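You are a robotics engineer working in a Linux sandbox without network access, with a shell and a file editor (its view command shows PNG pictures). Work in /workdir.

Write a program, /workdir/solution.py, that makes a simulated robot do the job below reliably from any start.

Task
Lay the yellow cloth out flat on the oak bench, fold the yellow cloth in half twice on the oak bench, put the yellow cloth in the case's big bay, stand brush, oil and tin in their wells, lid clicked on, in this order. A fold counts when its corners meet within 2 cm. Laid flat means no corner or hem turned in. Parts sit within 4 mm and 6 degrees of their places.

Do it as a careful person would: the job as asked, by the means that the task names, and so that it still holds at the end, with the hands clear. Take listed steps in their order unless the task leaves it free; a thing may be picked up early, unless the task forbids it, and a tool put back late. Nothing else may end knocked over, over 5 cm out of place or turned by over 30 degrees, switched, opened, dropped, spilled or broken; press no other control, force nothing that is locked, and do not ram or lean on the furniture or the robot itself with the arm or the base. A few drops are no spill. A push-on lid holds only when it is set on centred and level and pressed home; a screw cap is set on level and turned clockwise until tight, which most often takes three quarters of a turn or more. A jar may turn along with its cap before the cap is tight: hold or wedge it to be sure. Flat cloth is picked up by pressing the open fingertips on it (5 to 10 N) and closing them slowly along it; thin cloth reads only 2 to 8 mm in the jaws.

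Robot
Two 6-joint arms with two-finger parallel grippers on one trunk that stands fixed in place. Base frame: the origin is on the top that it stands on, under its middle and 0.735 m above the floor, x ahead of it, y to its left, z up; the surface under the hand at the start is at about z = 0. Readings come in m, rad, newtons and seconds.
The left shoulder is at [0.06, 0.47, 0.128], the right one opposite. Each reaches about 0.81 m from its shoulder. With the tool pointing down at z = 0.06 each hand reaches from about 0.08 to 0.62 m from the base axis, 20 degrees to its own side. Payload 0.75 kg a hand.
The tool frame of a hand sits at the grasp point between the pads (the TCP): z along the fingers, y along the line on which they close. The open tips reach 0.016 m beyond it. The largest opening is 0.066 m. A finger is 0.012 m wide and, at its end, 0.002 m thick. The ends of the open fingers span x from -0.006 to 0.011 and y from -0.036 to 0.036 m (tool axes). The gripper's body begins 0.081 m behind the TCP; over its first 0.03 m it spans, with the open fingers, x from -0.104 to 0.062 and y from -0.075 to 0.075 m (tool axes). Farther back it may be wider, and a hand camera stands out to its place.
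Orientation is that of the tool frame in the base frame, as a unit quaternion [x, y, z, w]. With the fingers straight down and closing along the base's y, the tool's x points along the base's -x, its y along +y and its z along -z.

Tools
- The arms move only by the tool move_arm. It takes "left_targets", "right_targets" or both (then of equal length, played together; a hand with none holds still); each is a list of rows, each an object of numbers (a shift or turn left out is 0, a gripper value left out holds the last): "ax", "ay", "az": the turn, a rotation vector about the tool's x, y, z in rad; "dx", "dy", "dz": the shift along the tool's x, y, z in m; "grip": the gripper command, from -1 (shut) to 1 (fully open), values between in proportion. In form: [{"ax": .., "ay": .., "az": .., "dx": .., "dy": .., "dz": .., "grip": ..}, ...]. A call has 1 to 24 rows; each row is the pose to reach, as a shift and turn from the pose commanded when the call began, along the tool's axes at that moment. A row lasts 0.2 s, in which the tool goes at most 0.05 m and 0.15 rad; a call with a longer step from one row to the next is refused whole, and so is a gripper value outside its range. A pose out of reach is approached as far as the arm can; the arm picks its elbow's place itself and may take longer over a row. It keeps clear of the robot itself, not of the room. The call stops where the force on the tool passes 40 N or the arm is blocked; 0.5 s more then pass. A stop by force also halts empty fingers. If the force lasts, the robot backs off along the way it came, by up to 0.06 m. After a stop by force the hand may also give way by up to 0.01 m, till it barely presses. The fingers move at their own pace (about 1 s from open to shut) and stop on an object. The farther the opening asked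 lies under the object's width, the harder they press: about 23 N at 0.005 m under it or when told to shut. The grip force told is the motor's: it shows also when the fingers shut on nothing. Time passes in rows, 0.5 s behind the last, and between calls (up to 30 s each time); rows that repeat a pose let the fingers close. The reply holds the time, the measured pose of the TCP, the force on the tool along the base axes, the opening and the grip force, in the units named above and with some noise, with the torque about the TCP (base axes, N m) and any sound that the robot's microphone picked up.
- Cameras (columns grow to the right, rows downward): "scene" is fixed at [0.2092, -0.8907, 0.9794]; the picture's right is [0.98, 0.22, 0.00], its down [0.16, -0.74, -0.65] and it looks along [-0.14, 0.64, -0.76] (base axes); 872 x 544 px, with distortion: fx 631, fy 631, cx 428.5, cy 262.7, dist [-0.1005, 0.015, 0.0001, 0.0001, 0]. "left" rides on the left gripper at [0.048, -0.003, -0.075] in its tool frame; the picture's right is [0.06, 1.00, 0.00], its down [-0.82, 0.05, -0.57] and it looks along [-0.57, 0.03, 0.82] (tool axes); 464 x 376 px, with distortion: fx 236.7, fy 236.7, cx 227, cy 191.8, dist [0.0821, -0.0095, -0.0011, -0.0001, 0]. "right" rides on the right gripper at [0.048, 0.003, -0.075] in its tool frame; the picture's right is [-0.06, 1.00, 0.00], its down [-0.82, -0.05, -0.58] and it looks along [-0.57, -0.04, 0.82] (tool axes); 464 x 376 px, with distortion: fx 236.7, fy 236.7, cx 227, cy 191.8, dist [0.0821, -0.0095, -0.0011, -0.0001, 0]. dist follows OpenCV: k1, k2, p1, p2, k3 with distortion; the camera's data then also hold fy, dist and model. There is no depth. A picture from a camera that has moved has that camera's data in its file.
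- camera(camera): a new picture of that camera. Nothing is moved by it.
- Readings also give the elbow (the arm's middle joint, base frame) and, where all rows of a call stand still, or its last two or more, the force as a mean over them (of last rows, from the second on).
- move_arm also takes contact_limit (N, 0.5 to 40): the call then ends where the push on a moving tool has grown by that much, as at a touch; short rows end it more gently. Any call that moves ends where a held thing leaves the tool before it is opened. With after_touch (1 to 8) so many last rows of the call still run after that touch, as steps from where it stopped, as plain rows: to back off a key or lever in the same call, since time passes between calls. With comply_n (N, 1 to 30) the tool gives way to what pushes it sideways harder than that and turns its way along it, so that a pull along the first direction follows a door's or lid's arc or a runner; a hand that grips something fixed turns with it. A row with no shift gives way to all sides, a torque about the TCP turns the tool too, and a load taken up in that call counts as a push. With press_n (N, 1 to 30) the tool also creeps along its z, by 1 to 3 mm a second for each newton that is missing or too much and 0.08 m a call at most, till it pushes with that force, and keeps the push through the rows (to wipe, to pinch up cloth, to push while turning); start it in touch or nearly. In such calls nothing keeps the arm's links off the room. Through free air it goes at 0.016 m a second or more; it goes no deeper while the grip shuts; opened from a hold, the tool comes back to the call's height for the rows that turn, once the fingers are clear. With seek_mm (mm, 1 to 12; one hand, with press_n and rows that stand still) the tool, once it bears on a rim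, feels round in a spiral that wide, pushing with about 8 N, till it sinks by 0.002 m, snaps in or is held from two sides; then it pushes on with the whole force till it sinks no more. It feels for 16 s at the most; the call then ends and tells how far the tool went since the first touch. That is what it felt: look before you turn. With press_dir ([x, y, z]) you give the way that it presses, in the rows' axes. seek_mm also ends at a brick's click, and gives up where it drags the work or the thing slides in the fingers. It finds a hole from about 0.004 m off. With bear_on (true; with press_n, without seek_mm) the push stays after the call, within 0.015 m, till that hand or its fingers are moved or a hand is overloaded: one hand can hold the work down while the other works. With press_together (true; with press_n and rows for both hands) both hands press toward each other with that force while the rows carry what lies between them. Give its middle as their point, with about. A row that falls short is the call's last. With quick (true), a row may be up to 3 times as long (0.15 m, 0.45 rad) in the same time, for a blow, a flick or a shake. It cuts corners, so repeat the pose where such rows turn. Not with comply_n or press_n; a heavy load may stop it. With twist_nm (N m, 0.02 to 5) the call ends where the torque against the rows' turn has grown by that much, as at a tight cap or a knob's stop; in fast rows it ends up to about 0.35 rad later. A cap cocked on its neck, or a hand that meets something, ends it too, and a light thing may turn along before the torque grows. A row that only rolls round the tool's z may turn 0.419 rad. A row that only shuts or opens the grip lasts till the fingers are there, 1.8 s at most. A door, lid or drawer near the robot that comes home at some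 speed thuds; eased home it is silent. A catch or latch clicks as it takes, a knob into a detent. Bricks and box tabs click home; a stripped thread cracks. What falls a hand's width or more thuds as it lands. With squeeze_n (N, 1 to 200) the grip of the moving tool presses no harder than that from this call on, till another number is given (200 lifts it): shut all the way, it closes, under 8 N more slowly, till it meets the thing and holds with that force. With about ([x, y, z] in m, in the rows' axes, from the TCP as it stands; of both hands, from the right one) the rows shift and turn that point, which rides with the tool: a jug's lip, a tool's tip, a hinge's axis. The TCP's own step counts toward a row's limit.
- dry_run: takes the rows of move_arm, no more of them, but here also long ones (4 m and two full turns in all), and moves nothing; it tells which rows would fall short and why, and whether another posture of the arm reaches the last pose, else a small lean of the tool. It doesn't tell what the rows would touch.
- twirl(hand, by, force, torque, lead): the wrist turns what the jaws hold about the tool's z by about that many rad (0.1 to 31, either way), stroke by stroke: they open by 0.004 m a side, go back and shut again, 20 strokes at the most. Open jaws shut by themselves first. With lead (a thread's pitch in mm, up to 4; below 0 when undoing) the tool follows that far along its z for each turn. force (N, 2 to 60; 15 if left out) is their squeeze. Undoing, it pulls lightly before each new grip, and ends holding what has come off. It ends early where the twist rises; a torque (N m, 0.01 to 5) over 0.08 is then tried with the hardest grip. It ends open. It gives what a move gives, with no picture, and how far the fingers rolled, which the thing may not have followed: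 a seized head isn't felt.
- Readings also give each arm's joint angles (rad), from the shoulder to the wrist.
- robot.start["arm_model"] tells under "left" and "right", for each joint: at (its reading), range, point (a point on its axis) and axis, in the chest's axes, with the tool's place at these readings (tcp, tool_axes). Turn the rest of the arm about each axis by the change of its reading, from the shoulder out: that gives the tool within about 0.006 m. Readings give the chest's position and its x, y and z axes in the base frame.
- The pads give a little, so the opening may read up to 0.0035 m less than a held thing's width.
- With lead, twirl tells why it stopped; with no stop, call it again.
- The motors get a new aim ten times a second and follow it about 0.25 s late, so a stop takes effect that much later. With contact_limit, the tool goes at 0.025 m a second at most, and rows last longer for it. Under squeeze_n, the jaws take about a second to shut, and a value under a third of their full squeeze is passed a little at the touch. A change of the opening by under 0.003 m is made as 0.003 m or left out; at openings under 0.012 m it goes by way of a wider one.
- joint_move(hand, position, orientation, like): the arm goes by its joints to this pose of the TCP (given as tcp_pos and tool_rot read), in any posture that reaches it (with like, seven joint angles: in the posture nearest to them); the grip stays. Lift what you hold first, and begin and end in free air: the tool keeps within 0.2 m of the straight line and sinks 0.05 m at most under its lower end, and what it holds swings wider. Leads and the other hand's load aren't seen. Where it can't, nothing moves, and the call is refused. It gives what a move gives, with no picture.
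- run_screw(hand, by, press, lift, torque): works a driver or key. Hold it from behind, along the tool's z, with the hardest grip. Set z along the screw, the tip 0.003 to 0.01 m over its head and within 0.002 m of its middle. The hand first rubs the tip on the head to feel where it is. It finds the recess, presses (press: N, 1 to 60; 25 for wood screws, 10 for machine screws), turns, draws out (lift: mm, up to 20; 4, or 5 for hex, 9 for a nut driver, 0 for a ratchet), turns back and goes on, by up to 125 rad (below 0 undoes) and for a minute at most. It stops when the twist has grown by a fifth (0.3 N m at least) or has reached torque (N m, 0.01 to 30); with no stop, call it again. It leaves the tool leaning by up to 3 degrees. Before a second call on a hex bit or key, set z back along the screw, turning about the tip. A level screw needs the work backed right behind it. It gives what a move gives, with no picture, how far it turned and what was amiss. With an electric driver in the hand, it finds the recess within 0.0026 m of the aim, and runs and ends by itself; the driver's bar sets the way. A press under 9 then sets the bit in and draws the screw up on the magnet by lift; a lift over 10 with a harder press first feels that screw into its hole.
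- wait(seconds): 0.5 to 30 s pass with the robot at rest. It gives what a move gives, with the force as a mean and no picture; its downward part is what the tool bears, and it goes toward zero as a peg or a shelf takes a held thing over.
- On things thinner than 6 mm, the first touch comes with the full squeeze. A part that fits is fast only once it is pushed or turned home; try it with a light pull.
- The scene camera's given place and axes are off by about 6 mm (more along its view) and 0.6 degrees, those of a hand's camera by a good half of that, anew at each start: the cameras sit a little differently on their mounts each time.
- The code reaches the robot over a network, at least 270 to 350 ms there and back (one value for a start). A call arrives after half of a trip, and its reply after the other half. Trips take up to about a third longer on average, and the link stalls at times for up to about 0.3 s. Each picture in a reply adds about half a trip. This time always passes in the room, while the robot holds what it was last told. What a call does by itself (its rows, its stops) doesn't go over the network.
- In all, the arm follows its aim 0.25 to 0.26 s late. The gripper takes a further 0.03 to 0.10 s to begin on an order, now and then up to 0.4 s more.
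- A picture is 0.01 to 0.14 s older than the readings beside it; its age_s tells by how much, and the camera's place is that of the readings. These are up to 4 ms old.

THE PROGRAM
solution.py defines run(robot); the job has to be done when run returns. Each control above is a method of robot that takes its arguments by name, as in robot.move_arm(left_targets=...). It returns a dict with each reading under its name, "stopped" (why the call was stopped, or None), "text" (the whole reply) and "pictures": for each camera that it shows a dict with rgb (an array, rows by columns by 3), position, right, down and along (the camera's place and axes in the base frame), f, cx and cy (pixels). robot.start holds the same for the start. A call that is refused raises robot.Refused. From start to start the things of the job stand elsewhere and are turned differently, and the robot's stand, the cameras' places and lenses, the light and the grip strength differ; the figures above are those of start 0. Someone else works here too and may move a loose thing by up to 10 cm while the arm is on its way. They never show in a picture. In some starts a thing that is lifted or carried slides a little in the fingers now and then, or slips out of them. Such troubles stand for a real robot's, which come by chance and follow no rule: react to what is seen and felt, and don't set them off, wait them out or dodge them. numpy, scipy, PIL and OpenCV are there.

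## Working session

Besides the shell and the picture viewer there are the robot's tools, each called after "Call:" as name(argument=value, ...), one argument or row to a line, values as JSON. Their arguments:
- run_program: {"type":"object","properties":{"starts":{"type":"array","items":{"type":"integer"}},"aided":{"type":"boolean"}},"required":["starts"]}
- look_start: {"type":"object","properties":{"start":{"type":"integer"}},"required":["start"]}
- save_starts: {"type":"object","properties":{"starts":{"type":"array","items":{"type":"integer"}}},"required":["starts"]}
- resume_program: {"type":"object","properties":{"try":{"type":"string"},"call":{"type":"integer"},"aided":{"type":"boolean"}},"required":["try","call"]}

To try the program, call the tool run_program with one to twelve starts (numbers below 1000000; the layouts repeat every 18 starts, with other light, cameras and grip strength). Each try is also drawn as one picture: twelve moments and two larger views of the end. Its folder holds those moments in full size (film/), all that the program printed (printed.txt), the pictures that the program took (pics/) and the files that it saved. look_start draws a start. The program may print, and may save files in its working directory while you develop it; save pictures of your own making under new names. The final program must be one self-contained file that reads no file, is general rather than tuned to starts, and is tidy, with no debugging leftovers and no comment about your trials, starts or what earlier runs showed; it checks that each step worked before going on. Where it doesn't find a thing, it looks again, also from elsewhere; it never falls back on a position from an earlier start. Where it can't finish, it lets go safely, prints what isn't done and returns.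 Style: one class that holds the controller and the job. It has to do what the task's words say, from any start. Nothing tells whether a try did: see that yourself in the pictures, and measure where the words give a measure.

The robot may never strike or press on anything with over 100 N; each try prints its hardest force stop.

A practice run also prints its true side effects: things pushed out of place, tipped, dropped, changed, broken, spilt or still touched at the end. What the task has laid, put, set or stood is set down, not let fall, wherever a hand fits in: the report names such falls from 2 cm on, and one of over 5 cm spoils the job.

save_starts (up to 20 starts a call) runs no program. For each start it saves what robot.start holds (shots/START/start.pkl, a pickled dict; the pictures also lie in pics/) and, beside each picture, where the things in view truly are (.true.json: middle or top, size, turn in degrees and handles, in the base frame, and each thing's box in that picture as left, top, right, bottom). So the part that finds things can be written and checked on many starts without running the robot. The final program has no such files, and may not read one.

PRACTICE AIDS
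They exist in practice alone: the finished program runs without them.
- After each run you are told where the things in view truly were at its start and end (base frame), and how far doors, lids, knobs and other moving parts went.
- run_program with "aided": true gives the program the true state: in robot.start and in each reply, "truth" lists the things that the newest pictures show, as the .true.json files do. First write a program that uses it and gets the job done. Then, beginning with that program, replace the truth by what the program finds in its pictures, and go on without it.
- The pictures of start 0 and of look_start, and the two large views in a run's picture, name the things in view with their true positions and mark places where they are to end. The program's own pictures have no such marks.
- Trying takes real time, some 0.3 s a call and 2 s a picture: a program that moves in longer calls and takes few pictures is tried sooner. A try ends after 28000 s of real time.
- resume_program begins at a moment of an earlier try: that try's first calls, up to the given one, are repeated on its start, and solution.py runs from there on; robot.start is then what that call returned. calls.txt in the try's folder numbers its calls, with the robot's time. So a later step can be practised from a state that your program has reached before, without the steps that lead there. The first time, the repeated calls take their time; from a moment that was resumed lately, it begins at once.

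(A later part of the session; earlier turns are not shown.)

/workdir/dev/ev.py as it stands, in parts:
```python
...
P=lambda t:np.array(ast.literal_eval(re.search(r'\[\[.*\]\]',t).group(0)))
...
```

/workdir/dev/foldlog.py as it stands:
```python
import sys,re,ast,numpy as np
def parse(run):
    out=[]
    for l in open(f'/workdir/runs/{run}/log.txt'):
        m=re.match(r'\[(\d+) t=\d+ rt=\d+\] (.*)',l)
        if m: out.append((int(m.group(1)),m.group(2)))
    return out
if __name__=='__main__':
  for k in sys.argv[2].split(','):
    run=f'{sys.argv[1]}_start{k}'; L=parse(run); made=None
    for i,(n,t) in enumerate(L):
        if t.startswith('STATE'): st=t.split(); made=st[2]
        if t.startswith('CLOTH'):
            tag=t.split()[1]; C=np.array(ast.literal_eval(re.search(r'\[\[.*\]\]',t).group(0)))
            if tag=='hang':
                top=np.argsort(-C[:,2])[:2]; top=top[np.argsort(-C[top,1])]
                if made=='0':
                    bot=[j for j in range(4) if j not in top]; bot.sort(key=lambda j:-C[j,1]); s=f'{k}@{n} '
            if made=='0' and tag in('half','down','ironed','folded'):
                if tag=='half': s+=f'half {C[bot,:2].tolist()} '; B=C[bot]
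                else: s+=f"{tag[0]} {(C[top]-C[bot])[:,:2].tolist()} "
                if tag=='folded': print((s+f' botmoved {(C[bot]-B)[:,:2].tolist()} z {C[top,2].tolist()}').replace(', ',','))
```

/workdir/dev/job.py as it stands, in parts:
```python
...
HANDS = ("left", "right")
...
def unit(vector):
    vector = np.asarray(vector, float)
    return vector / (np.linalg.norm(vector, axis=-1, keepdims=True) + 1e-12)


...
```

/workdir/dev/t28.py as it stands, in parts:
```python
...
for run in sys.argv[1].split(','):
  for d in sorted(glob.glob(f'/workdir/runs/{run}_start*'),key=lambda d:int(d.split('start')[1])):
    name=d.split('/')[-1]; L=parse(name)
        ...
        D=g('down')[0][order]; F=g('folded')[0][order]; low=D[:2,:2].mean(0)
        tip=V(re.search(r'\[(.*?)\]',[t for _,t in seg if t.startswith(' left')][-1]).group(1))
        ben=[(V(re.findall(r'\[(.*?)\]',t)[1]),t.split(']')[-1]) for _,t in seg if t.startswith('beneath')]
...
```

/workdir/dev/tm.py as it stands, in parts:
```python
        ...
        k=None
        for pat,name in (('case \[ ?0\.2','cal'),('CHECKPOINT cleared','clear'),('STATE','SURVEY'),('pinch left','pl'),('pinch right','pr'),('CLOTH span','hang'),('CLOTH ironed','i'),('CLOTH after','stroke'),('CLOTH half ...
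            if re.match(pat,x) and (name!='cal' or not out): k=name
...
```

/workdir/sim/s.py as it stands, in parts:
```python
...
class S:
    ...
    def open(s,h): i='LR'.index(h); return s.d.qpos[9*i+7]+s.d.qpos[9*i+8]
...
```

View /workdir/runs/078_start4/film.png

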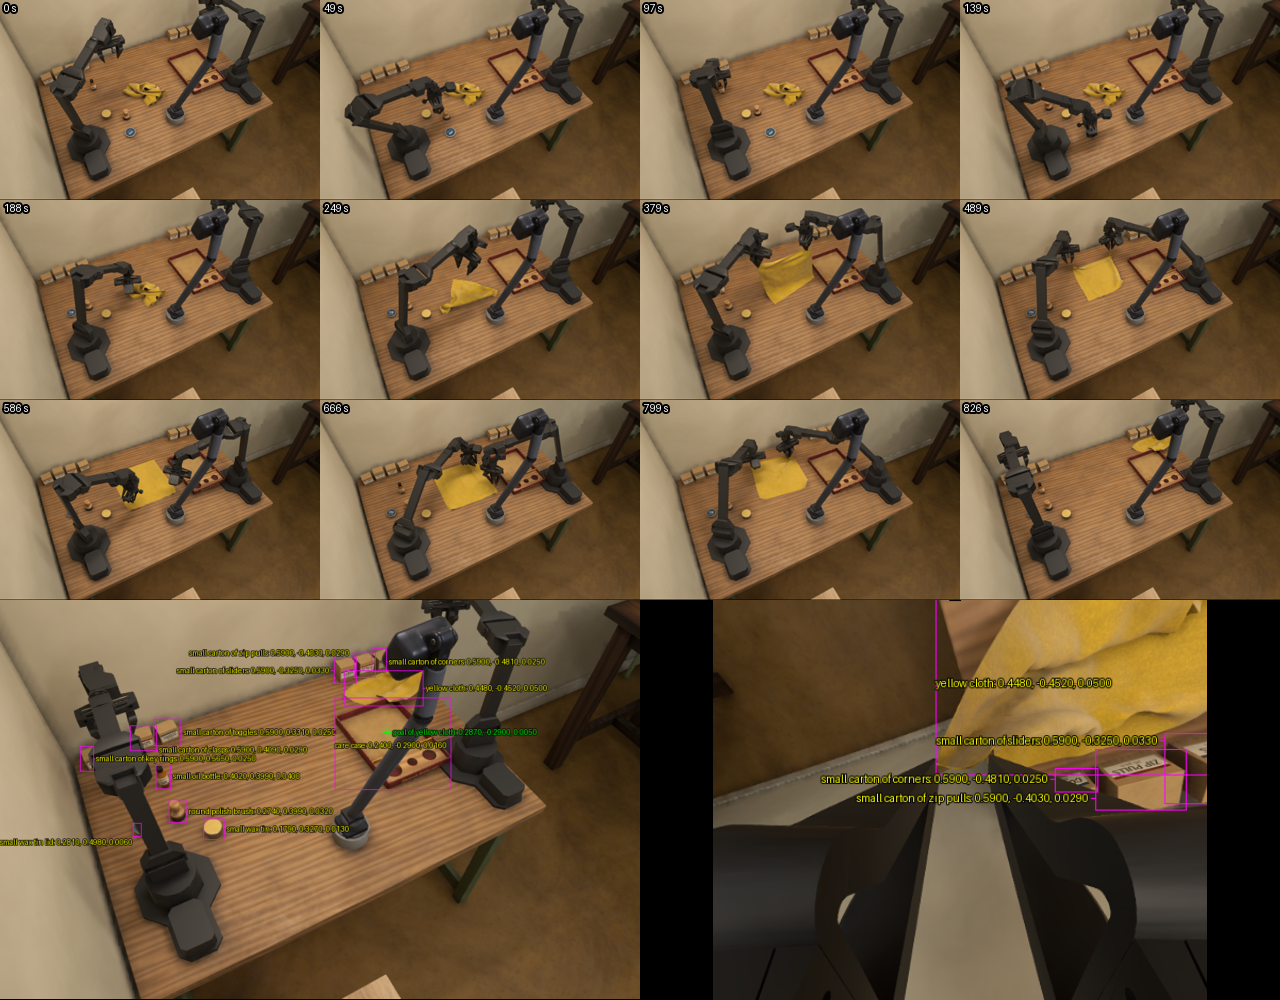

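```bash
cd /workdir/dev; cat > t29.py <<'EOF'
from hooks import *
from foldlog import parse
from ev import P
import re,glob
V=lambda t:np.array([float(x) for x in t.split()])*1e3
B=lambda t,k=0:V(re.findall(r'\[(.*?)\]',t)[k])[:2]
r=lambda x:np.round(x).astype(int).tolist()
rows=[]
for run in sys.argv[1].split(','):
  for d in sorted(glob.glob(f'/workdir/runs/{run}_start*'),key=lambda d:int(d.split('start')[1])):
    name=d.split('/')[-1]; L=parse(name)
    for j,(n,t) in enumerate(L):
        if not t.startswith('CLOTH half'): continue
        a=max(k for k in range(j) if L[k][1].startswith('STATE')); nx=next((k for k in range(j+1,len(L)) if L[k][1].startswith(('STATE','CLOTH half'))),None)
        if nx is None or not L[nx][1].startswith('STATE'): continue
        seg=L[a-2:nx]; g=lambda tag:[P(t) for _,t in seg if t.startswith('CLOTH '+tag)]
        if not g('folded'): continue
        S=g('survey')[0]; H=g('half')[-1]; D=g('down')[0]; F=g('survey')[-1]
        up=sorted(np.argsort(-H[:,2])[:2],key=lambda k:-H[k,1]); lo=sorted(np.argsort(-H[:,2])[2:],key=lambda k:-H[k,1])
        lf=unit((S[up[0]]-S[up[1]])[:2]); fw0=np.array([lf[1],-lf[0]]); l2=unit((D[lo[0]]-D[lo[1]])[:2]); fw=np.array([l2[1],-l2[0]])
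        out=[]
        for h,u,b,sg in zip(HANDS,up,lo,(1,-1)):
            T=lambda p:[t for _,t in seg if t.startswith(p)]
            cl=B(T('closed '+h)[-1]); pt=B(T('pinch '+h)[-1]); yaw=float(T('pinch '+h)[-1].split('yaw')[1].split()[0]); tilt=float(T('pinch '+h)[-1].split('tilt')[1].split()[0])
            M0=np.array([fw0,sg*lf]); M=np.array([fw,sg*l2]); tip=B(T(' '+h)[-1])
            seen=[B(t) for t in T(f'corner {h} {sg} ')]
            e=dict(name=name,hand=h,yaw=yaw,tilt=tilt,true=M0@(S[u,:2]-cl),seen=M0@(pt-cl),low=M@(D[b,:2]-tip),res=M@(F[u,:2]-F[b,:2]),err=M@(seen[-1]-H[b,:2]) if seen else np.full(2,99),moved=M@(D[b,:2]-H[b,:2]))
            rows.append(e); out.append(f"{h[0]} y{yaw:.1f} t{tilt} dep{r(e['true'])} seen{r(e['seen'])} err{r(e['err'])} mv{r(e['moved'])} low{r(e['low'])} res{r(e['res'])} sum{r(e['res']+e['low'])}")
        print(name[1:].replace('_start','_').ljust(6),' | '.join(out).replace(', ',','))
pickle.dump(rows,open('/tmp/f1.pkl','wb'))
EOF
python3 t29.py 076,078
```

```text
76_3   l y-0.8 t0.0 dep[15,18] seen[19,19] err[4,-3] mv[-1,0] low[14,13] res[-11,-3] sum[4,10] | r y0.8 t0.0 dep[11,9] seen[19,16] err[16,-2] mv[0,0] low[5,11] res[17,-21] sum[22,-10]
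76_5   l y-0.8 t0.0 dep[11,28] seen[20,20] err[4,-8] mv[1,2] low[18,22] res[-9,-5] sum[10,17] | r y0.8 t0.0 dep[13,14] seen[19,20] err[2,8] mv[1,-1] low[20,7] res[-5,7] sum[16,14]
76_6   l y-0.9 t0.0 dep[18,21] seen[16,21] err[0,5] mv[-1,1] low[20,11] res[7,-7] sum[27,4] | r y0.7 t0.0 dep[18,23] seen[18,20] err[-6,-3] mv[1,1] low[28,20] res[-4,-1] sum[24,19]
76_7   l y-0.8 t0.0 dep[21,22] seen[19,21] err[-3,-2] mv[1,2] low[25,15] res[-4,-2] sum[21,13] | r y0.8 t0.0 dep[14,10] seen[17,16] err[2,-3] mv[-1,1] low[17,17] res[6,-11] sum[24,6]
76_8   l y-0.9 t0.0 dep[18,29] seen[19,18] err[-2,-4] mv[0,-2] low[24,16] res[-3,0] sum[21,16] | r y0.7 t0.0 dep[24,23] seen[18,20] err[-7,-1] mv[0,0] low[28,15] res[-4,2] sum[25,17]
76_9   l y-0.8 t0.0 dep[15,19] seen[19,20] err[3,3] mv[1,0] low[18,11] res[-3,-5] sum[15,6] | r y0.8 t0.0 dep[17,22] seen[20,19] err[3,-11] mv[-1,0] low[17,22] res[-7,0] sum[10,23]
76_15  l y-0.7 t0.0 dep[21,17] seen[19,21] err[1,3] mv[3,1] low[23,12] res[-4,-12] sum[19,0] | r y0.8 t0.0 dep[15,23] seen[18,19] err[-6,-1] mv[-1,0] low[26,17] res[1,-1] sum[27,16]
76_17  l y-0.8 t0.0 dep[8,24] seen[18,20] err[7,-3] mv[4,4] low[18,19] res[-11,-17] sum[7,2] | r y0.8 t0.0 dep[11,17] seen[19,18] err[6,2] mv[1,-1] low[17,10] res[4,1] sum[21,11]
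78_0   l y-0.8 t0.0 dep[19,19] seen[19,18] err[10,-5] mv[2,3] low[14,18] res[20,-7] sum[34,11] | r y0.8 t0.0 dep[10,21] seen[18,16] err[3,0] mv[0,0] low[19,13] res[-10,-2] sum[9,11]
78_0   l y-0.8 t0.0 dep[16,19] seen[18,19] err[3,-2] mv[0,-1] low[17,17] res[9,-10] sum[26,7] | r y0.8 t0.0 dep[8,23] seen[18,17] err[3,0] mv[2,1] low[21,16] res[1,5] sum[22,21]
78_1   l y-0.8 t0.0 dep[17,21] seen[19,20] err[3,2] mv[0,1] low[18,12] res[0,-14] sum[18,-2] | r y0.8 t0.0 dep[17,20] seen[18,18] err[2,1] mv[0,0] low[19,11] res[0,6] sum[19,17]
78_2   l y-0.7 t0.0 dep[10,22] seen[18,20] err[-1,-1] mv[2,0] low[24,13] res[-4,2] sum[20,15] | r y0.8 t0.0 dep[14,20] seen[21,20] err[3,3] mv[-2,0] low[16,7] res[-13,-7] sum[3,0]
78_3   l y-0.9 t0.0 dep[12,19] seen[17,19] err[5,-5] mv[3,-8] low[18,7] res[-6,2] sum[12,8] | r y0.7 t0.0 dep[10,11] seen[19,17] err[9,0] mv[0,0] low[13,9] res[-11,-5] sum[1,3]
78_5   l y-0.8 t0.0 dep[13,26] seen[20,19] err[9,-7] mv[0,0] low[12,19] res[13,-6] sum[25,13] | r y0.7 t0.0 dep[11,13] seen[19,18] err[11,5] mv[-2,0] low[10,7] res[2,3] sum[12,10]
78_7   l y-0.8 t0.0 dep[17,19] seen[17,20] err[-1,-1] mv[0,0] low[22,14] res[-4,-6] sum[18,8] | r y0.8 t0.0 dep[17,18] seen[18,18] err[1,3] mv[1,1] low[20,10] res[-4,5] sum[16,15]
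78_11  l y-0.8 t0.0 dep[21,20] seen[19,20] err[4,4] mv[-1,-1] low[16,8] res[14,-3] sum[30,5] | r y0.7 t0.0 dep[22,25] seen[19,20] err[-5,-4] mv[1,0] low[26,18] res[-10,-7] sum[16,11]
78_12  l y-0.8 t0.0 dep[8,32] seen[14,28] err[7,-2] mv[-1,0] low[9,21] res[15,-10] sum[24,11] | r y0.8 t0.0 dep[0,29] seen[18,19] err[2,0] mv[0,0] low[17,18] res[-17,-4] sum[0,15]
78_12  l y-0.8 t0.0 dep[10,30] seen[15,25] err[9,-3] mv[8,3] low[17,21] res[1,-10] sum[18,11] | r y0.8 t0.0 dep[9,33] seen[23,22] err[1,2] mv[-4,1] low[15,8] res[-4,10] sum[11,17]
78_14  l y-0.8 t0.0 dep[18,24] seen[18,21] err[-1,-4] mv[4,2] low[28,15] res[-18,-3] sum[10,12] | r y0.8 t0.0 dep[17,13] seen[19,16] err[6,-2] mv[9,3] low[24,12] res[15,-10] sum[40,2]
78_14  l y-0.9 t0.0 dep[19,21] seen[19,19] err[8,-5] mv[6,3] low[21,19] res[11,-9] sum[32,10] | r y0.7 t0.0 dep[18,13] seen[20,22] err[7,1] mv[2,1] low[14,13] res[-10,-4] sum[4,9]
78_15  l y-0.8 t0.0 dep[21,17] seen[18,20] err[0,3] mv[8,3] low[29,15] res[-3,-12] sum[26,3] | r y0.8 t0.0 dep[16,20] seen[18,19] err[-6,-1] mv[-2,0] low[25,15] res[-1,3] sum[24,18]
78_16  l y-0.8 t0.0 dep[13,21] seen[16,24] err[9,1] mv[0,0] low[9,17] res[8,-16] sum[16,1] | r y0.8 t0.0 dep[12,16] seen[16,16] err[2,-2] mv[1,0] low[19,16] res[-11,-8] sum[8,8]
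78_16  l y-0.8 t0.0 dep[12,22] seen[17,21] err[7,3] mv[-2,2] low[12,11] res[12,-14] sum[24,-2] | r y0.8 t0.0 dep[11,23] seen[17,18] err[6,-1] mv[2,2] low[16,11] res[-8,7] sum[8,18]
```

```bash
cd /workdir/dev; wc -l parts/*; cat build.py; cat parts/00_head*; cat parts/10_motion*
```

```text
   301 parts/00_head.py
   335 parts/10_motion.py
   275 parts/20_calib.py
   134 parts/30_cloth_see.py
   409 parts/40_cloth_do.py
   256 parts/45_fold.py
   146 parts/50_things_see.py
   275 parts/60_things_do.py
    33 parts/90_work.py
  2164 total
import glob
open('/workdir/dev/job.py','w').write(''.join(open(f).read() for f in sorted(glob.glob('/workdir/dev/parts/*.py'))))
"""Lay out and fold the cloth, then pack cloth, brush, oil and tin into the care case.

The joint readings are off by some degrees, so the program first calibrates both arms and all
cameras on the case. From then on every pose is the true pose of the middle between the fingertips.
"""
from itertools import combinations, product
from types import SimpleNamespace

import cv2
import numpy as np
from scipy.ndimage import gaussian_filter1d, map_coordinates, minimum_filter1d
from scipy.optimize import least_squares
from scipy.spatial.transform import Rotation

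HANDS = ("left", "right")
UP = np.array([0.0, 0.0, 1.0])

# The robot.
TIP = np.array([0.003, 0.0, 0.016])  # middle between the fingertips, tool frame
OPEN = 0.066
FINGERS_DOWN = np.diag([-1.0, 1.0, -1.0])
VIEW_ANGLE = 0.38  # between the fingers' direction and the camera's best line of sight
ELBOW_LIMIT = 0.555  # the bench stands in a corner: an elbow's y stays under this
# Balls (x, y, z, radius; from the fingertips, tool axes) that enclose a gripper.
GRIPPER = np.array([[0, 0, -0.014, 0.018], [0.047, 0, -0.098, 0.018], [-0.085, 0, -0.125, 0.034], [-0.04, 0, -0.135, 0.025],
                    [0, 0, -0.16, 0.04], [0, 0, -0.215, 0.045]]
                   + [[0, side * y, z, radius] for side in (1, -1) for y, z, radius in
                      ((0.022, -0.04, 0.026), (0.03, -0.075, 0.027), (0.052, -0.108, 0.028), (0.018, -0.112, 0.033))])
MAST_RADIUS = 0.05  # the trunk's mast stands on the origin
SHOULDERS = {"left": np.array([0.06, 0.47]), "right": np.array([0.06, -0.47])}
# Spread of an arm's errors: joint offsets, base shift, turn and shift of the camera on its mount.
ARM_SPREAD = np.r_[np.radians([2, 1, 1, 3, 2, 2]), [0.005] * 3, [0.007] * 3, [0.004] * 3]
SCENE_SPREAD = np.r_[[0.012] * 3, [0.008] * 3]

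# The bench.
BACK_WALL = 0.61
BENCH_MIDDLE, BENCH_HALF = np.array([0.19, 0.03]), np.array([0.35, 0.57])  # of the part where things may stand
# Where (x, y, yaw) the left hand looks for the things from; the right one's places are mirrored.
LOOKOUTS = ((0.25, 0.25, -1.6), (0.25, 0.2, 1.6), (0.3, 0.35, 0.8), (0.25, 0.1, 0.8), (0.35, 0.4, -2.8), (0.15, 0.25, -2.8),
            (0.25, 0.2, -2.0), (0.3, 0.35, 0.4), (0.35, 0.15, -0.8))
STORE_SPOTS = [np.array(spot) for spot in product(np.arange(0.28, 0.49, 0.025), (0.4, 0.45, 0.5))]
RELAY_SPOTS = ((0.22, -0.02), (0.3, 0.0), (0.2, 0.06), (0.3, 0.05))  # which both hands reach

# The case in its own frame: x points from the wells to the big bay.
CASE_HALF = (0.158, 0.114)
CASE_WALL, CASE_RIM, CASE_FLOOR, CASE_BLOCK = 0.004, 0.031, 0.004, 0.020
BAY_MIDDLE, BAY_HALF = np.array([0.047, 0.0, CASE_FLOOR]), np.array([0.107, 0.11])
WELLS = {"brush": (-0.1115, -0.068, 0.022), "oil": (-0.1115, -0.005, 0.016), "tin": (-0.1115, 0.065, 0.027)}

# The things: radius, height, and the height and width at which the fingertips take them. They are known by their level rims:
# height, radius, the arc that shows (rad, to both sides of the camera) and the tone inside. `base` shows when they are held.
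THINGS = {"tin": SimpleNamespace(radius=0.026, height=0.025, hold=0.017, width=0.052,
                                 rims=((0.025, 0.0244, 0.1, 1.45, "wax"), (0.025, 0.0244, 1.7, 3.05, "wax")),
                                 base=((0.0, 0.026, 0.05, 0.9, "bright"),)),
          "lid": SimpleNamespace(radius=0.0285, height=0.012, hold=0.004, width=0.057,
                                 rims=((0.012, 0.0281, 0.1, 1.45, "blue"), (0.012, 0.0281, 1.7, 3.05, "blue")),
                                 base=((0.012, 0.0281, 0.05, 1.0, "blue"),)),
          "oil": SimpleNamespace(radius=0.015, height=0.080, hold=0.035, width=0.030,
                                 rims=((0.08, 0.009, 1.3, 3.05, "grey"), (0.05, 0.0147, 1.2, 1.9, "amber")),
                                 base=((0.0, 0.015, 0.05, 0.9, "yellow"),)),
          "brush": SimpleNamespace(radius=0.021, height=0.064, hold=0.04, width=0.027,
                                   rims=((0.0157, 0.021, 0.05, 0.6, "wood"), (0.0157, 0.021, 0.6, 1.1, "wood"),
                                         (0.0, 0.0208, 0.05, 1.0, "bristle")),
                                   base=((0.0157, 0.021, 0.05, 0.9, "bright"),))}
LID_SEAT = 0.016  # of the lid's lower rim over the tin's foot, once it has clicked

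# The cloth.
LAYER, PRESSED_LAYER = 0.002, 0.00115  # its thickness
ROUNDS = 14  # of spreading, in one attempt at the cloth
LEEWAYS = (1.0, 1.0, 1.3, np.inf)  # how far out of square the folded cloth may be, attempt by attempt
CLOTH_SPOT = np.array([0.29, 0.04])  # the middle of the bench, where both hands reach
PACKET_SPOT = np.array([0.285, -0.005])  # where it lies folded in front of the bay
MAP_RANGE = ((-0.1, 0.63), (-0.42, 0.48))  # of the bench, mapped at 1 mm
# Hand positions (x, z) that lay hanging cloth down toward the robot and away from it; the hem is dragged straight first.
LAY_NEAR = ((0.55, 0.335), (0.52, 0.3), (0.39, 0.25), (0.31, 0.19), (0.225, 0.09), (0.18, 0.03), (0.165, 0.012))
LAY_FAR = ((0.11, 0.335), (0.125, 0.3), (0.25, 0.252), (0.32, 0.19), (0.405, 0.09), (0.45, 0.025), (0.475, 0.011))
CORNER_SPOTS = (-0.008, 0.006, 0.02)  # where a released corner is pressed flat, outward of the pinch
# Where one hand pins the cloth, and the way of the fingertip that strokes a corner flat: along one hem, and in from it.
HEM_STROKE = ((-0.23, 0.03), (-0.062, 0.022), (-0.03, 0.02), (-0.008, 0.007), (0.012, -0.003))
CROSS_STROKE = ((-0.125, 0.125), (-0.055, 0.055), (-0.03, 0.03), (-0.008, 0.008), (0.005, -0.005))
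SMOOTH_ROLL = 0.035  # jaws that smooth the cloth lean by this much, so that the pinning finger bears harder
PINS = ((0.2, 0.0), (0.45, 0.0), (0.45, 1.3), (0.45, -1.3), (0.7, 1.3), (0.7, -1.3))  # leans and yaws of the pinning hand
# The first fold: where the hands turn back, how far apart they are, and how far behind the corners beneath they end.
TURNING_POINT, FOLD_SPAN, FIRST_INSET = np.array([0.145, 0.045]), 0.278, 0.023
# Hand positions (x from the turning point, z, share of the turn to look) that lay the lower half down.
LOWER_HALF = ((0.37, 0.34, 0.0), (0.32, 0.3, 0.0), (0.25, 0.27, 0.0), (0.18, 0.25, 0.3), (0.09, 0.205, 0.7),
              (0.0, 0.15, 1.0), (0.035, 0.14, 1.0))
SECOND_INSET = np.array([0.02, 0.026])  # of the second fold's pinch from the corner beneath, along the strip and across it
# The second fold: how far the carried corners are from their goal, how high, the share of the jaws' turn, their lean and splay.
FOLD_ARC = ((0.139, 0.12, 0.5, 0.2, 0.55), (0.139, 0.12, 0.6, -0.45, 0.55), (0.094, 0.11, 0.9, -0.35, 0.4),
            (0.062, 0.09, 1.0, -0.15, 0.15), (0.034, 0.062, 1.0, 0.0, 0.0), (0.006, 0.036, 1.0, 0.0, 0.0),
            (0.0, 0.017, 1.0, 0.0, 0.0))
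# How the jaws let go of turned-over corners: outward of the pinch, height and opening.
UNROLL = ((0.002, 0.02, 0.012), (0.006, 0.026, 0.03), (0.008, 0.032, 0.05), (0.008, 0.032, 0.05), (0.0, 0.05, 0.05), (0.0, 0.08, 0.044))


class Unfinished(Exception):
    """A step could not be done."""


def turn(vector):
    """Rotation matrix of a rotation vector."""
    return cv2.Rodrigues(np.asarray(vector, float))[0]


def turn_of(matrix):
    """Rotation vector of a rotation matrix."""
    return Rotation.from_matrix(matrix).as_rotvec()


def about_y(angle):
    c, s = np.cos(angle), np.sin(angle)
    return np.array([[c, 0, s], [0, 1, 0], [-s, 0, c]])


def about_z(angle):
    c, s = np.cos(angle), np.sin(angle)
    return np.array([[c, -s, 0], [s, c, 0], [0, 0, 1]])


def unit(vector):
    vector = np.asarray(vector, float)
    return vector / (np.linalg.norm(vector, axis=-1, keepdims=True) + 1e-12)


def norm(vector):
    return np.linalg.norm(vector, axis=-1)


def heading(vector):
    return float(np.arctan2(vector[1], vector[0]))


def along(angle):
    return np.array([np.cos(angle), np.sin(angle)])


def wrap(angle):
    return (angle + np.pi) % (2 * np.pi) - np.pi


def at(xy, z):
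    return np.array([xy[0], xy[1], z], float)


def hand_down(yaw, lean=(0.0, 0.0)):
    """Fingers down and closing across `yaw`, which the camera faces; `lean` tips them that way (rad)."""
    return turn([lean[1], -lean[0], 0.0]) @ about_z(yaw) @ FINGERS_DOWN


def hand_viewing(tip, target, yaw):
    """A hand at `tip` whose camera has `target` in the clear part of its picture, short of the fingers."""
    way = np.asarray(target) - tip
    aside = VIEW_ANGLE - np.arctan2(0.048, norm(way) + 0.091)
    return hand_down(yaw, unit(way[:2]) * np.arctan2(norm(way[:2]), -way[2])) @ about_y(aside)


def project(view, points):
    """Pixels at which a view shows points of the base frame."""
    local = (np.asarray(points, float) - view.pos) @ view.rot
    depth = np.maximum(local[..., 2], 1e-3)
    x, y = local[..., 0] / depth, local[..., 1] / depth
    r2 = np.minimum(x * x + y * y, 3.0)
    k1, k2, p1, p2, k3 = view.dist
    radial = 1 + r2 * (k1 + r2 * (k2 + r2 * k3))
    u = x * radial + 2 * p1 * x * y + p2 * (r2 + 2 * x * x)
    v = y * radial + 2 * p2 * x * y + p1 * (r2 + 2 * y * y)
    return np.stack([view.lens[0, 0] * u + view.lens[0, 2], view.lens[1, 1] * v + view.lens[1, 2]], -1)


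def on_plane(view, pixels, z):
    """Points at height z that a view shows at these pixels."""
    flat = cv2.undistortPoints(np.asarray(pixels, float).reshape(-1, 1, 2), view.lens, view.dist).reshape(-1, 2)
    rays = np.c_[flat, np.ones(len(flat))] @ view.rot.T
    return view.pos + rays * ((z - view.pos[2]) / np.minimum(rays[:, 2], -1e-3))[:, None]


def sample(image, pixels, outside=0.0):
    return map_coordinates(image, [pixels[..., 1], pixels[..., 0]], order=1, cval=outside, output=np.float32)


def in_picture(view, pixels, margin=3):
    height, width = view.rgb.shape[:2]
    return ((pixels > margin) & (pixels < [width - 1 - margin, height - 1 - margin])).all(-1)


def grid(x_range, y_range, step, z):
    """Points of a level plane as an array [ix, iy, 3]."""
    x, y = np.meshgrid(np.arange(*x_range, step), np.arange(*y_range, step), indexing="ij")
    return np.stack([x, y, np.full_like(x, z)], -1)


def around(point, reach, step):
    """Level points in a square round a point."""
    span = (-reach, reach + step / 2)
    return point + grid(span, span, step, 0.0).reshape(-1, 3)


def ramp(values, zero, one):
    return np.clip((values - zero) / (one - zero), 0, 1)


def disc(radius):
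    return cv2.getStructuringElement(cv2.MORPH_ELLIPSE, (2 * radius + 1, 2 * radius + 1))


def edge_line(start, end, outward, count):
    """Points along a straight edge, its direction there, and the way to its outer side."""
    points = np.linspace(start, end, count)
    return np.stack([points, np.tile(unit(np.subtract(end, start)), (count, 1)), np.tile(outward, (count, 1))])


def edge_ring(middle, radius, count):
    """The same for a level circle."""
    angles = np.linspace(0, 2 * np.pi, count, endpoint=False)
    outward = np.c_[np.cos(angles), np.sin(angles), np.zeros(count)]
    return np.stack([middle + radius * outward, np.cross(UP, outward), outward])


def find_edges(view, edges, image, reach, least, gate=None):
    """Where `image` rises most toward the outer side of each model edge point, within `reach` pixels.

    Returns which points were found, their pixels and the edge normals in the picture.
    """
    points, tangents, outward = edges
    pixels = project(view, points)
    ways = unit(project(view, points + 1e-3 * tangents) - pixels)
    normals = np.c_[-ways[:, 1], ways[:, 0]]
    normals *= np.sign(((project(view, points + 1e-3 * outward) - pixels) * normals).sum(1))[:, None]
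    steps = np.arange(-reach, reach + 0.1, 0.5)
    across = normals[:, None]
    spots = pixels[:, None] + across * steps[:, None]
    rise = (sample(image, spots + across) - sample(image, spots - across)) * in_picture(view, spots)
    if gate is not None:
        rise *= gate(spots, across)
    rows, best = np.arange(len(points)), rise.argmax(1)
    inner = np.clip(best, 1, len(steps) - 2)
    before, peak, after = (rise[rows, inner + k] for k in (-1, 0, 1))
    shift = steps[inner] + 0.5 * np.clip(0.5 * (before - after) / np.minimum(before - 2 * peak + after, -1e-6), -1, 1)
    found = (best == inner) & (peak > least) & (before > 0) & (after > 0) & ((points - view.pos) @ view.rot[:, 2] > 0.02)
    return found, pixels + normals * shift[:, None], normals


def balls(tip, rotation):
    return tip + GRIPPER[:, :3] @ rotation.T


def hands_gap(one, another):
    """Clear distance between two grippers at these poses."""
    return (norm(balls(*one)[:, None] - balls(*another)) - GRIPPER[:, 3] - GRIPPER[:, 3:]).min()


def room_gap(tip, rotation):
    """Clear distance of a gripper from the mast, the shoulders and the wall behind the bench."""
    middles = balls(tip, rotation)
    body = tip + rotation @ [-0.021, 0.0, -0.11]
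    local = (np.array([at(shoulder, min(body[2], 0.19)) for shoulder in SHOULDERS.values()]) - body) @ rotation
    return min((np.minimum(norm(middles[:, :2]) - MAST_RADIUS, BACK_WALL - middles[:, 0]) - GRIPPER[:, 3]).min(),
               norm(np.maximum(np.abs(local) - [0.083, 0.075, 0.015], 0.0)).min() - 0.062)


def finger_points(tip, rotation, opening):
    """Points on the outer sides of the fingers."""
    outline = np.array([[x, side * (opening / 2 + y), z] for side in (1, -1) for x in (-0.006, 0.006)
                        for y, z in ((0.002, 0.0), (0.014, -0.011), (0.026, -0.021), (0.036, -0.03), (0.045, -0.038))])
    return tip + outline @ rotation.T


def other(hand):
    return HANDS[hand == "left"]


def map_points(cells):
    """Base-frame x, y of (row, column) cells of the bench's map."""
    return np.asarray(cells) * 0.001 + [MAP_RANGE[0][0], MAP_RANGE[1][0]]


def resample(outline, step=0.001):
    """A closed outline with evenly spaced points."""
    closed = np.vstack([outline, outline[:1]])
    run = np.r_[0, np.cumsum(norm(np.diff(closed, axis=0)))]
    even = np.arange(0, run[-1], step)
    return np.c_[np.interp(even, run, closed[:, 0]), np.interp(even, run, closed[:, 1])]


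def tip_angles(outline, reach):
    """Inner angle at each point of an anticlockwise outline, between the points `reach` steps before and after."""
    ahead, behind = np.roll(outline, -reach, 0) - outline, np.roll(outline, reach, 0) - outline
    return np.arctan2(cross(ahead, behind), (ahead * behind).sum(1)) % (2 * np.pi)


def cloth_tip(point, inward, layers=1, pointed=True, score=0.0, opening=0.042):
    """A place on the cloth's outline to pinch at, with the outer finger coming down `outside` beyond it."""
    return SimpleNamespace(point=point, inward=inward, layers=layers, pointed=pointed, score=score,
< truncated lines 308-388 >
...errors):
        position, rotation = self.forward(hand, angles + errors[:6])
        return position + errors[6:9], rotation

    def pose(self, hand):
        """True pose of the fingertips."""
        position, rotation = self.true_tool(hand, self.inverse(hand, *self.read_tool(hand)), self.errors[hand])
        return position + rotation @ TIP, rotation

    def angles_for(self, hand, tip, rotation):
        """Joint readings at which the fingertips truly have this pose."""
        errors = self.errors[hand]
        return self.inverse(hand, tip - rotation @ TIP - errors[6:9], rotation) - errors[:6]

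    def slack(self, hand, tip, rotation):
        """How far (rad) this pose keeps the joints from their ends, the arm from a stretch, the elbow from the room."""
        arm = self.arms[hand]
        angles = self.angles_for(hand, tip, rotation)
        elbow = arm.shoulder[1] + arm.links[0] * np.sin(angles[0]) * np.sin(angles[1])
        return min((angles - arm.limits[:, 0]).min(), (arm.limits[:, 1] - angles).min(),
                   angles[2] - 0.3, angles[4] - 0.2, 1.7 - abs(angles[3]), (ELBOW_LIMIT - elbow) / arm.links[0] + 0.05)

    def reachable(self, hand, tip, rotation, margin=0.1):
        """This rotation, leant to or from the shoulder as far as the arm needs it to hold the fingertips there."""
        axis = np.cross(unit(at(np.asarray(tip)[:2] - SHOULDERS[hand], 0.0)), UP)
        best = (-np.inf, rotation)
        for lean, side in product(np.arange(0, 1.0, 0.05), (1, -1)):
            leant = turn(side * lean * axis) @ rotation
            best = max(best, (self.slack(hand, tip, leant), leant), key=lambda entry: entry[0])
            if best[0] > margin:
                break
        return best[1]

    def upright(self, hand, tip, yaw, lean=(0.0, 0.0)):
        """Fingers as nearly down as the arm can hold them there."""
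        return self.reachable(hand, tip, hand_down(yaw, lean))

    def opening(self, hand):
        return self.reading[f"{hand}_opening"]

    # ------------------------------------------------------------------ motion

    def call(self, control, **arguments):
        reply = getattr(self.robot, control)(**arguments)
        if "left_tcp_pos" in reply:
            self.reading = reply
            self.heard += reply["text"].partition("heard:")[2]
        return reply

    def between(self, hand, start, end, count):
        """`count` poses on the straight way from one pose to another; big turns follow the joints."""
        first, last = self.angles_for(hand, *start), self.angles_for(hand, *end)
        change = turn_of(start[1].T @ end[1])
        poses = []
        for share in np.arange(1, count + 1) / count:
            if abs(last[5] - first[5]) > 2.0 or norm(change) > 2.0:
                rotation = self.true_tool(hand, first + share * (last - first), self.errors[hand])[1]
            else:
                rotation = start[1] @ turn(share * change)
            poses.append((start[0] + share * (end[0] - start[0]), rotation))
        return poses

    def rows_needed(self, hand, start, end, step):
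        rotations = [start[1]] + [rotation for _, rotation in self.between(hand, start, end, 6)]
        sweep = 6 * max(norm(turn_of(a.T @ b)) for a, b in zip(rotations, rotations[1:]))
        return max(1, int(np.ceil(max(norm(end[0] - start[0]) / step, sweep / 0.125))))

    def command_for(self, hand, angles, before):
        """Pose to command so that the soft joints, coming from `before`, end at `angles`."""
        arm = self.arms[hand]
        arm.drift = np.clip(arm.drift + (angles - before) / 0.004, -1, 1)
        out = np.sin(angles[1])
        sag = np.array([0, 0.013 + 0.014 * out, 0.007, 0, 0, 0])
        friction = np.array([0.002, 0.011 + 0.007 * out, 0.005, 0.001, 0.002, 0.002])
        return self.forward(hand, angles - sag + friction * arm.drift)

    def move(self, ways, step=0.04, free=True, **options):
        """Take the hands together through waypoints: {hand: [(tip, rotation[, opening]), ...]}.

        `free` says that nothing holds the hands back (or along which axes): what they end off by is fed into the next move.
        Returns why the move stopped early, or None.
        """
        poses = {hand: [self.pose(hand)] for hand in ways}
        openings = {hand: [] for hand in ways}
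        for points in zip(*ways.values()):
            ends = {hand: (np.asarray(point[0], float), point[1]) for hand, point in zip(ways, points)}
            count = max(self.rows_needed(hand, poses[hand][-1], ends[hand], step) for hand in ways)
            for hand, point in zip(ways, points):
                poses[hand] += self.between(hand, poses[hand][-1], ends[hand], count)
                openings[hand] += [point[2] if len(point) > 2 else None] * count
        commands = {}
        for hand in ways:
            angles = [self.angles_for(hand, *pose) for pose in poses[hand]]
            commands[hand] = [(*self.command_for(hand, now, before), opening)
                              for before, now, opening in zip(angles, angles[1:], openings[hand])]
            self.arms[hand].goal = poses[hand][-1]
        stopped = self.send(commands, **options)
        if not stopped:
            for hand in ways:
                arm = self.arms[hand]
                off = (self.pose(hand)[0] - arm.goal[0]) * free
                if norm(off) < 0.03:
                    arm.command = (arm.command[0] + 0.7 * off, arm.command[1])
        return stopped

    def send(self, commands, **options):
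        """Play commanded TCP poses {hand: [(position, rotation, opening), ...]} as rows of move_arm."""
        rows = {hand: [] for hand in commands}
        last = {hand: self.arms[hand].command for hand in commands}
        for targets in zip(*commands.values()):
            changes = {hand: (target[0] - last[hand][0], turn_of(last[hand][1].T @ target[1]))
                       for hand, target in zip(commands, targets)}
            count = max(int(max(norm(shift) / 0.048, norm(spin) / 0.145)) + 1 for shift, spin in changes.values())
            for hand, target in zip(commands, targets):
                shift, spin = changes[hand]
                rows[hand] += [(last[hand][0] + shift * k / count, last[hand][1] @ turn(spin * k / count), target[2])
                               for k in range(1, count + 1)]
                last[hand] = target[:2]
        total = len(next(iter(rows.values())))
        size = int(np.ceil(total / np.ceil(total / 22)))
        for first in range(0, total, size):
            part = {hand: rows[hand][first:first + size] for hand in rows}
            reply = self.call("move_arm", **options,
                              **{f"{hand}_targets": [self.row(hand, *row) for row in part[hand]] for hand in part})
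            for hand in part:
                self.track_command(hand, part[hand], reply)
            if reply["stopped"] or "hand out of reach" in reply["text"]:
                return reply["stopped"] or "out of reach"
        return None

    def row(self, hand, position, rotation, opening):
        origin, axes = self.arms[hand].command
        values = np.r_[axes.T @ (position - origin), turn_of(axes.T @ rotation)]
        row = dict(zip(("dx", "dy", "dz", "ax", "ay", "az"), values.tolist()))
        if opening is not None:
            row["grip"] = float(np.clip(2 * opening / OPEN - 1, -1, 1))
        return row

    def track_command(self, hand, rows, reply):
        """Keep track of the commanded pose, which the readings do not tell."""
        arm = self.arms[hand]
        if f"{hand} hand out of reach" in reply["text"]:
            arm.command = self.read_tool(hand)
        elif reply["stopped"]:
            position, rotation = self.read_tool(hand)
            corners = [arm.command] + [row[:2] for row in rows]
            passed = [(a[0] + share * (b[0] - a[0]), a[1] @ turn(share * turn_of(a[1].T @ b[1])))
                      for a, b in zip(corners, corners[1:]) for share in np.linspace(0, 1, 9)]
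            nearest = min(passed, key=lambda pose: norm(pose[0] - position) + 0.1 * norm(turn_of(pose[1].T @ rotation)))
            arm.command = nearest if norm(nearest[0] - position) < 0.02 else (position, rotation)
        else:
            arm.command = rows[-1][:2]

    def go(self, hand, *points, **options):
        """One hand through waypoints."""
        return self.move({hand: list(points)}, **options)

    def route(self, hand, start, end, height):
        """Waypoints from one pose to another: up to `height`, round the shoulder, and down."""
        shoulder = SHOULDERS[hand]
        ways = [tip[:2] - shoulder for tip, _ in (start, end)]
        first, last = (np.array([norm(way), heading(way), max(tip[2], height)]) for way, (tip, _) in zip(ways, (start, end)))
        count = max(1, int(np.ceil(max(norm(ways[1] - ways[0]) / 0.12, abs(last[1] - first[1]) / 0.35))))
        points = []
        for (radius, angle, z), (_, turned) in zip(np.linspace(first, last, count + 1),
                                                   [start] + self.between(hand, start, end, count)):
            point = at(shoulder + radius * along(angle), z)
            points.append((point, self.reachable(hand, point, turned, 0.05)))
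        return points[int(start[0][2] > height - 0.005):len(points) - int(end[0][2] > height - 0.005)] + [end]

    def clearance(self, points, spare=None):
        """Least distance of points from the case, the heap of cloth and the things on the bench, but for `spare`.

        A fourth column makes the points balls of that radius.
        """
        points, radii = points[:, :3], points[:, 3:].sum(1)
        gaps = [np.maximum(norm(points[:, :2] - foot[:2]) - THINGS[name].radius, points[:, 2] - foot[2] - THINGS[name].height) - radii
                for name, foot in self.feet.items() if name != spare and (name, spare) != ("tin", "lid")]
        if self.case is not None:
            local = np.abs((points - at(self.case, 0.0)) @ about_z(self.case[2]))
            outside = (local[:, :2] - CASE_HALF).max(1)
            gaps.append(np.minimum(np.maximum(np.abs(outside + CASE_WALL / 2) - CASE_WALL / 2, points[:, 2] - CASE_RIM),
                                   np.maximum(outside, points[:, 2] - CASE_FLOOR)) - radii)
        if self.heap is not None:
            cells = (points[:, :2] - map_points((0, 0))) * 1000
            gaps.append(np.maximum(np.maximum(sample(self.heap, cells[:, ::-1], 1.0), points[:, 2] - 0.035) - radii, 0.002))
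        return min((gap.min() for gap in gaps), default=1.0)

    def things_gap(self, tip, rotation, opening, spare=None):
        """The clearance of a gripper."""
        return min(self.clearance(np.c_[balls(tip, rotation), GRIPPER[:, 3]][1:], spare),
                   self.clearance(finger_points(tip, rotation, opening), spare))

    def way_gap(self, hand, points):
        """Least clearance of a hand, once under way, along these waypoints."""
        there = self.pose(other(hand))
        poses = [self.pose(hand)]
        for point in points:
            poses += self.between(hand, poses[-1], point, 3)
        return min(min(hands_gap(pose, there) - 0.01, room_gap(*pose), self.things_gap(*pose, OPEN),
                       self.slack(hand, *pose) + 0.01) for pose in poses[1:])

    def travel(self, hand, tip, rotation, opening=None, height=0.14, **options):
        """One hand to a pose, over whatever stands on the bench and round the other hand."""
        start, end = self.pose(hand), (np.asarray(tip, float), rotation)
        way = self.route(hand, start, end, height)
        gap = self.way_gap(hand, way)
        wanted = min(0.012, self.way_gap(hand, [start]), hands_gap(end, self.pose(other(hand))) - 0.01,
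                     room_gap(*end), self.things_gap(*end, OPEN)) - 0.003
        for reach, rise, angle in product((0.07, 0.14), (0.02, 0.1), np.arange(8) * np.pi / 4):
            if gap >= wanted:
                break
            shift = at(reach * along(angle), rise)
            leave, arrive = (start[0] + shift, start[1]), (end[0] + shift, end[1])
            for detour in ([leave] + self.route(hand, leave, end, height), self.route(hand, start, arrive, height) + [end]):
                gap, way = max((gap, way), (self.way_gap(hand, detour), detour), key=lambda entry: entry[0])
        if gap < wanted:
            self.note("tight way", hand, round(gap, 3), start[0], end[0], np.min([[hands_gap(p, self.pose(other(hand))), room_gap(*p), self.things_gap(*p, OPEN), self.slack(hand, *p)] for p in way], axis=0), self.angles_for(hand, *start), self.angles_for(hand, *end))
        return self.go(hand, *[(*point, opening) for point in way], **options)

    def settle(self, *hands, within=0.001, tries=3):
        """Trim the hands onto their goals."""
        for _ in range(tries):
            off = [hand for hand in hands if norm(self.pose(hand)[0] - self.arms[hand].goal[0]) > within]
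            if not off:
                return
            self.move({hand: [self.arms[hand].goal] for hand in off})

    def descend(self, hand, depth, step=0.002, push=3.5, trimmed=0.0):
        """Lower a hand from its goal in small steps until it bears with this force, or lags as if it did.

        For the first `trimmed` metres it is steered sideways too.
        """
        tip, rotation = self.arms[hand].goal
        forces, lags = [], []
        for drop in np.arange(step, depth + step / 2, step):
            stopped = self.go(hand, (tip - drop * UP, rotation), free=np.array([1, 1, 0]) * (drop < trimmed))
            forces.append(self.reading[f"{hand}_force"][2])
            lags.append(self.pose(hand)[0][2] - tip[2] + drop)
            friction = np.clip(np.median(forces[:3]), 4.5, 12.0)
            if stopped or forces[-1] > friction + push or lags[-1] > min(lags) + 0.005 + 0.0004 * push:
                break
        self.note("descend", hand, np.round(forces, 0), np.round(np.array(lags) * 1000, 1)[-4:], self.pose(hand)[0])

    def set_jaws(self, hands, openings, **options):
        """Run the jaws through these openings while the hands keep their commanded poses."""
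        return self.send({hand: [(*self.arms[hand].command, opening) for opening in openings] for hand in hands},
                         **options)

    def sync(self, hand):
        """Make the commanded pose known by a joint move to where the hand is."""
        arm = self.arms[hand]
        position, rotation = self.read_tool(hand)
        joints = np.insert((self.inverse(hand, position, rotation) - arm.zero) * arm.signs, 2, 0.0)
        try:
            self.call("joint_move", hand=hand, position=position.tolist(),
                      orientation=Rotation.from_matrix(rotation).as_quat().tolist(), like=joints.tolist())
        except self.robot.Refused:
            pass
        arm.command = (position, rotation)
        arm.goal = self.pose(hand)
```

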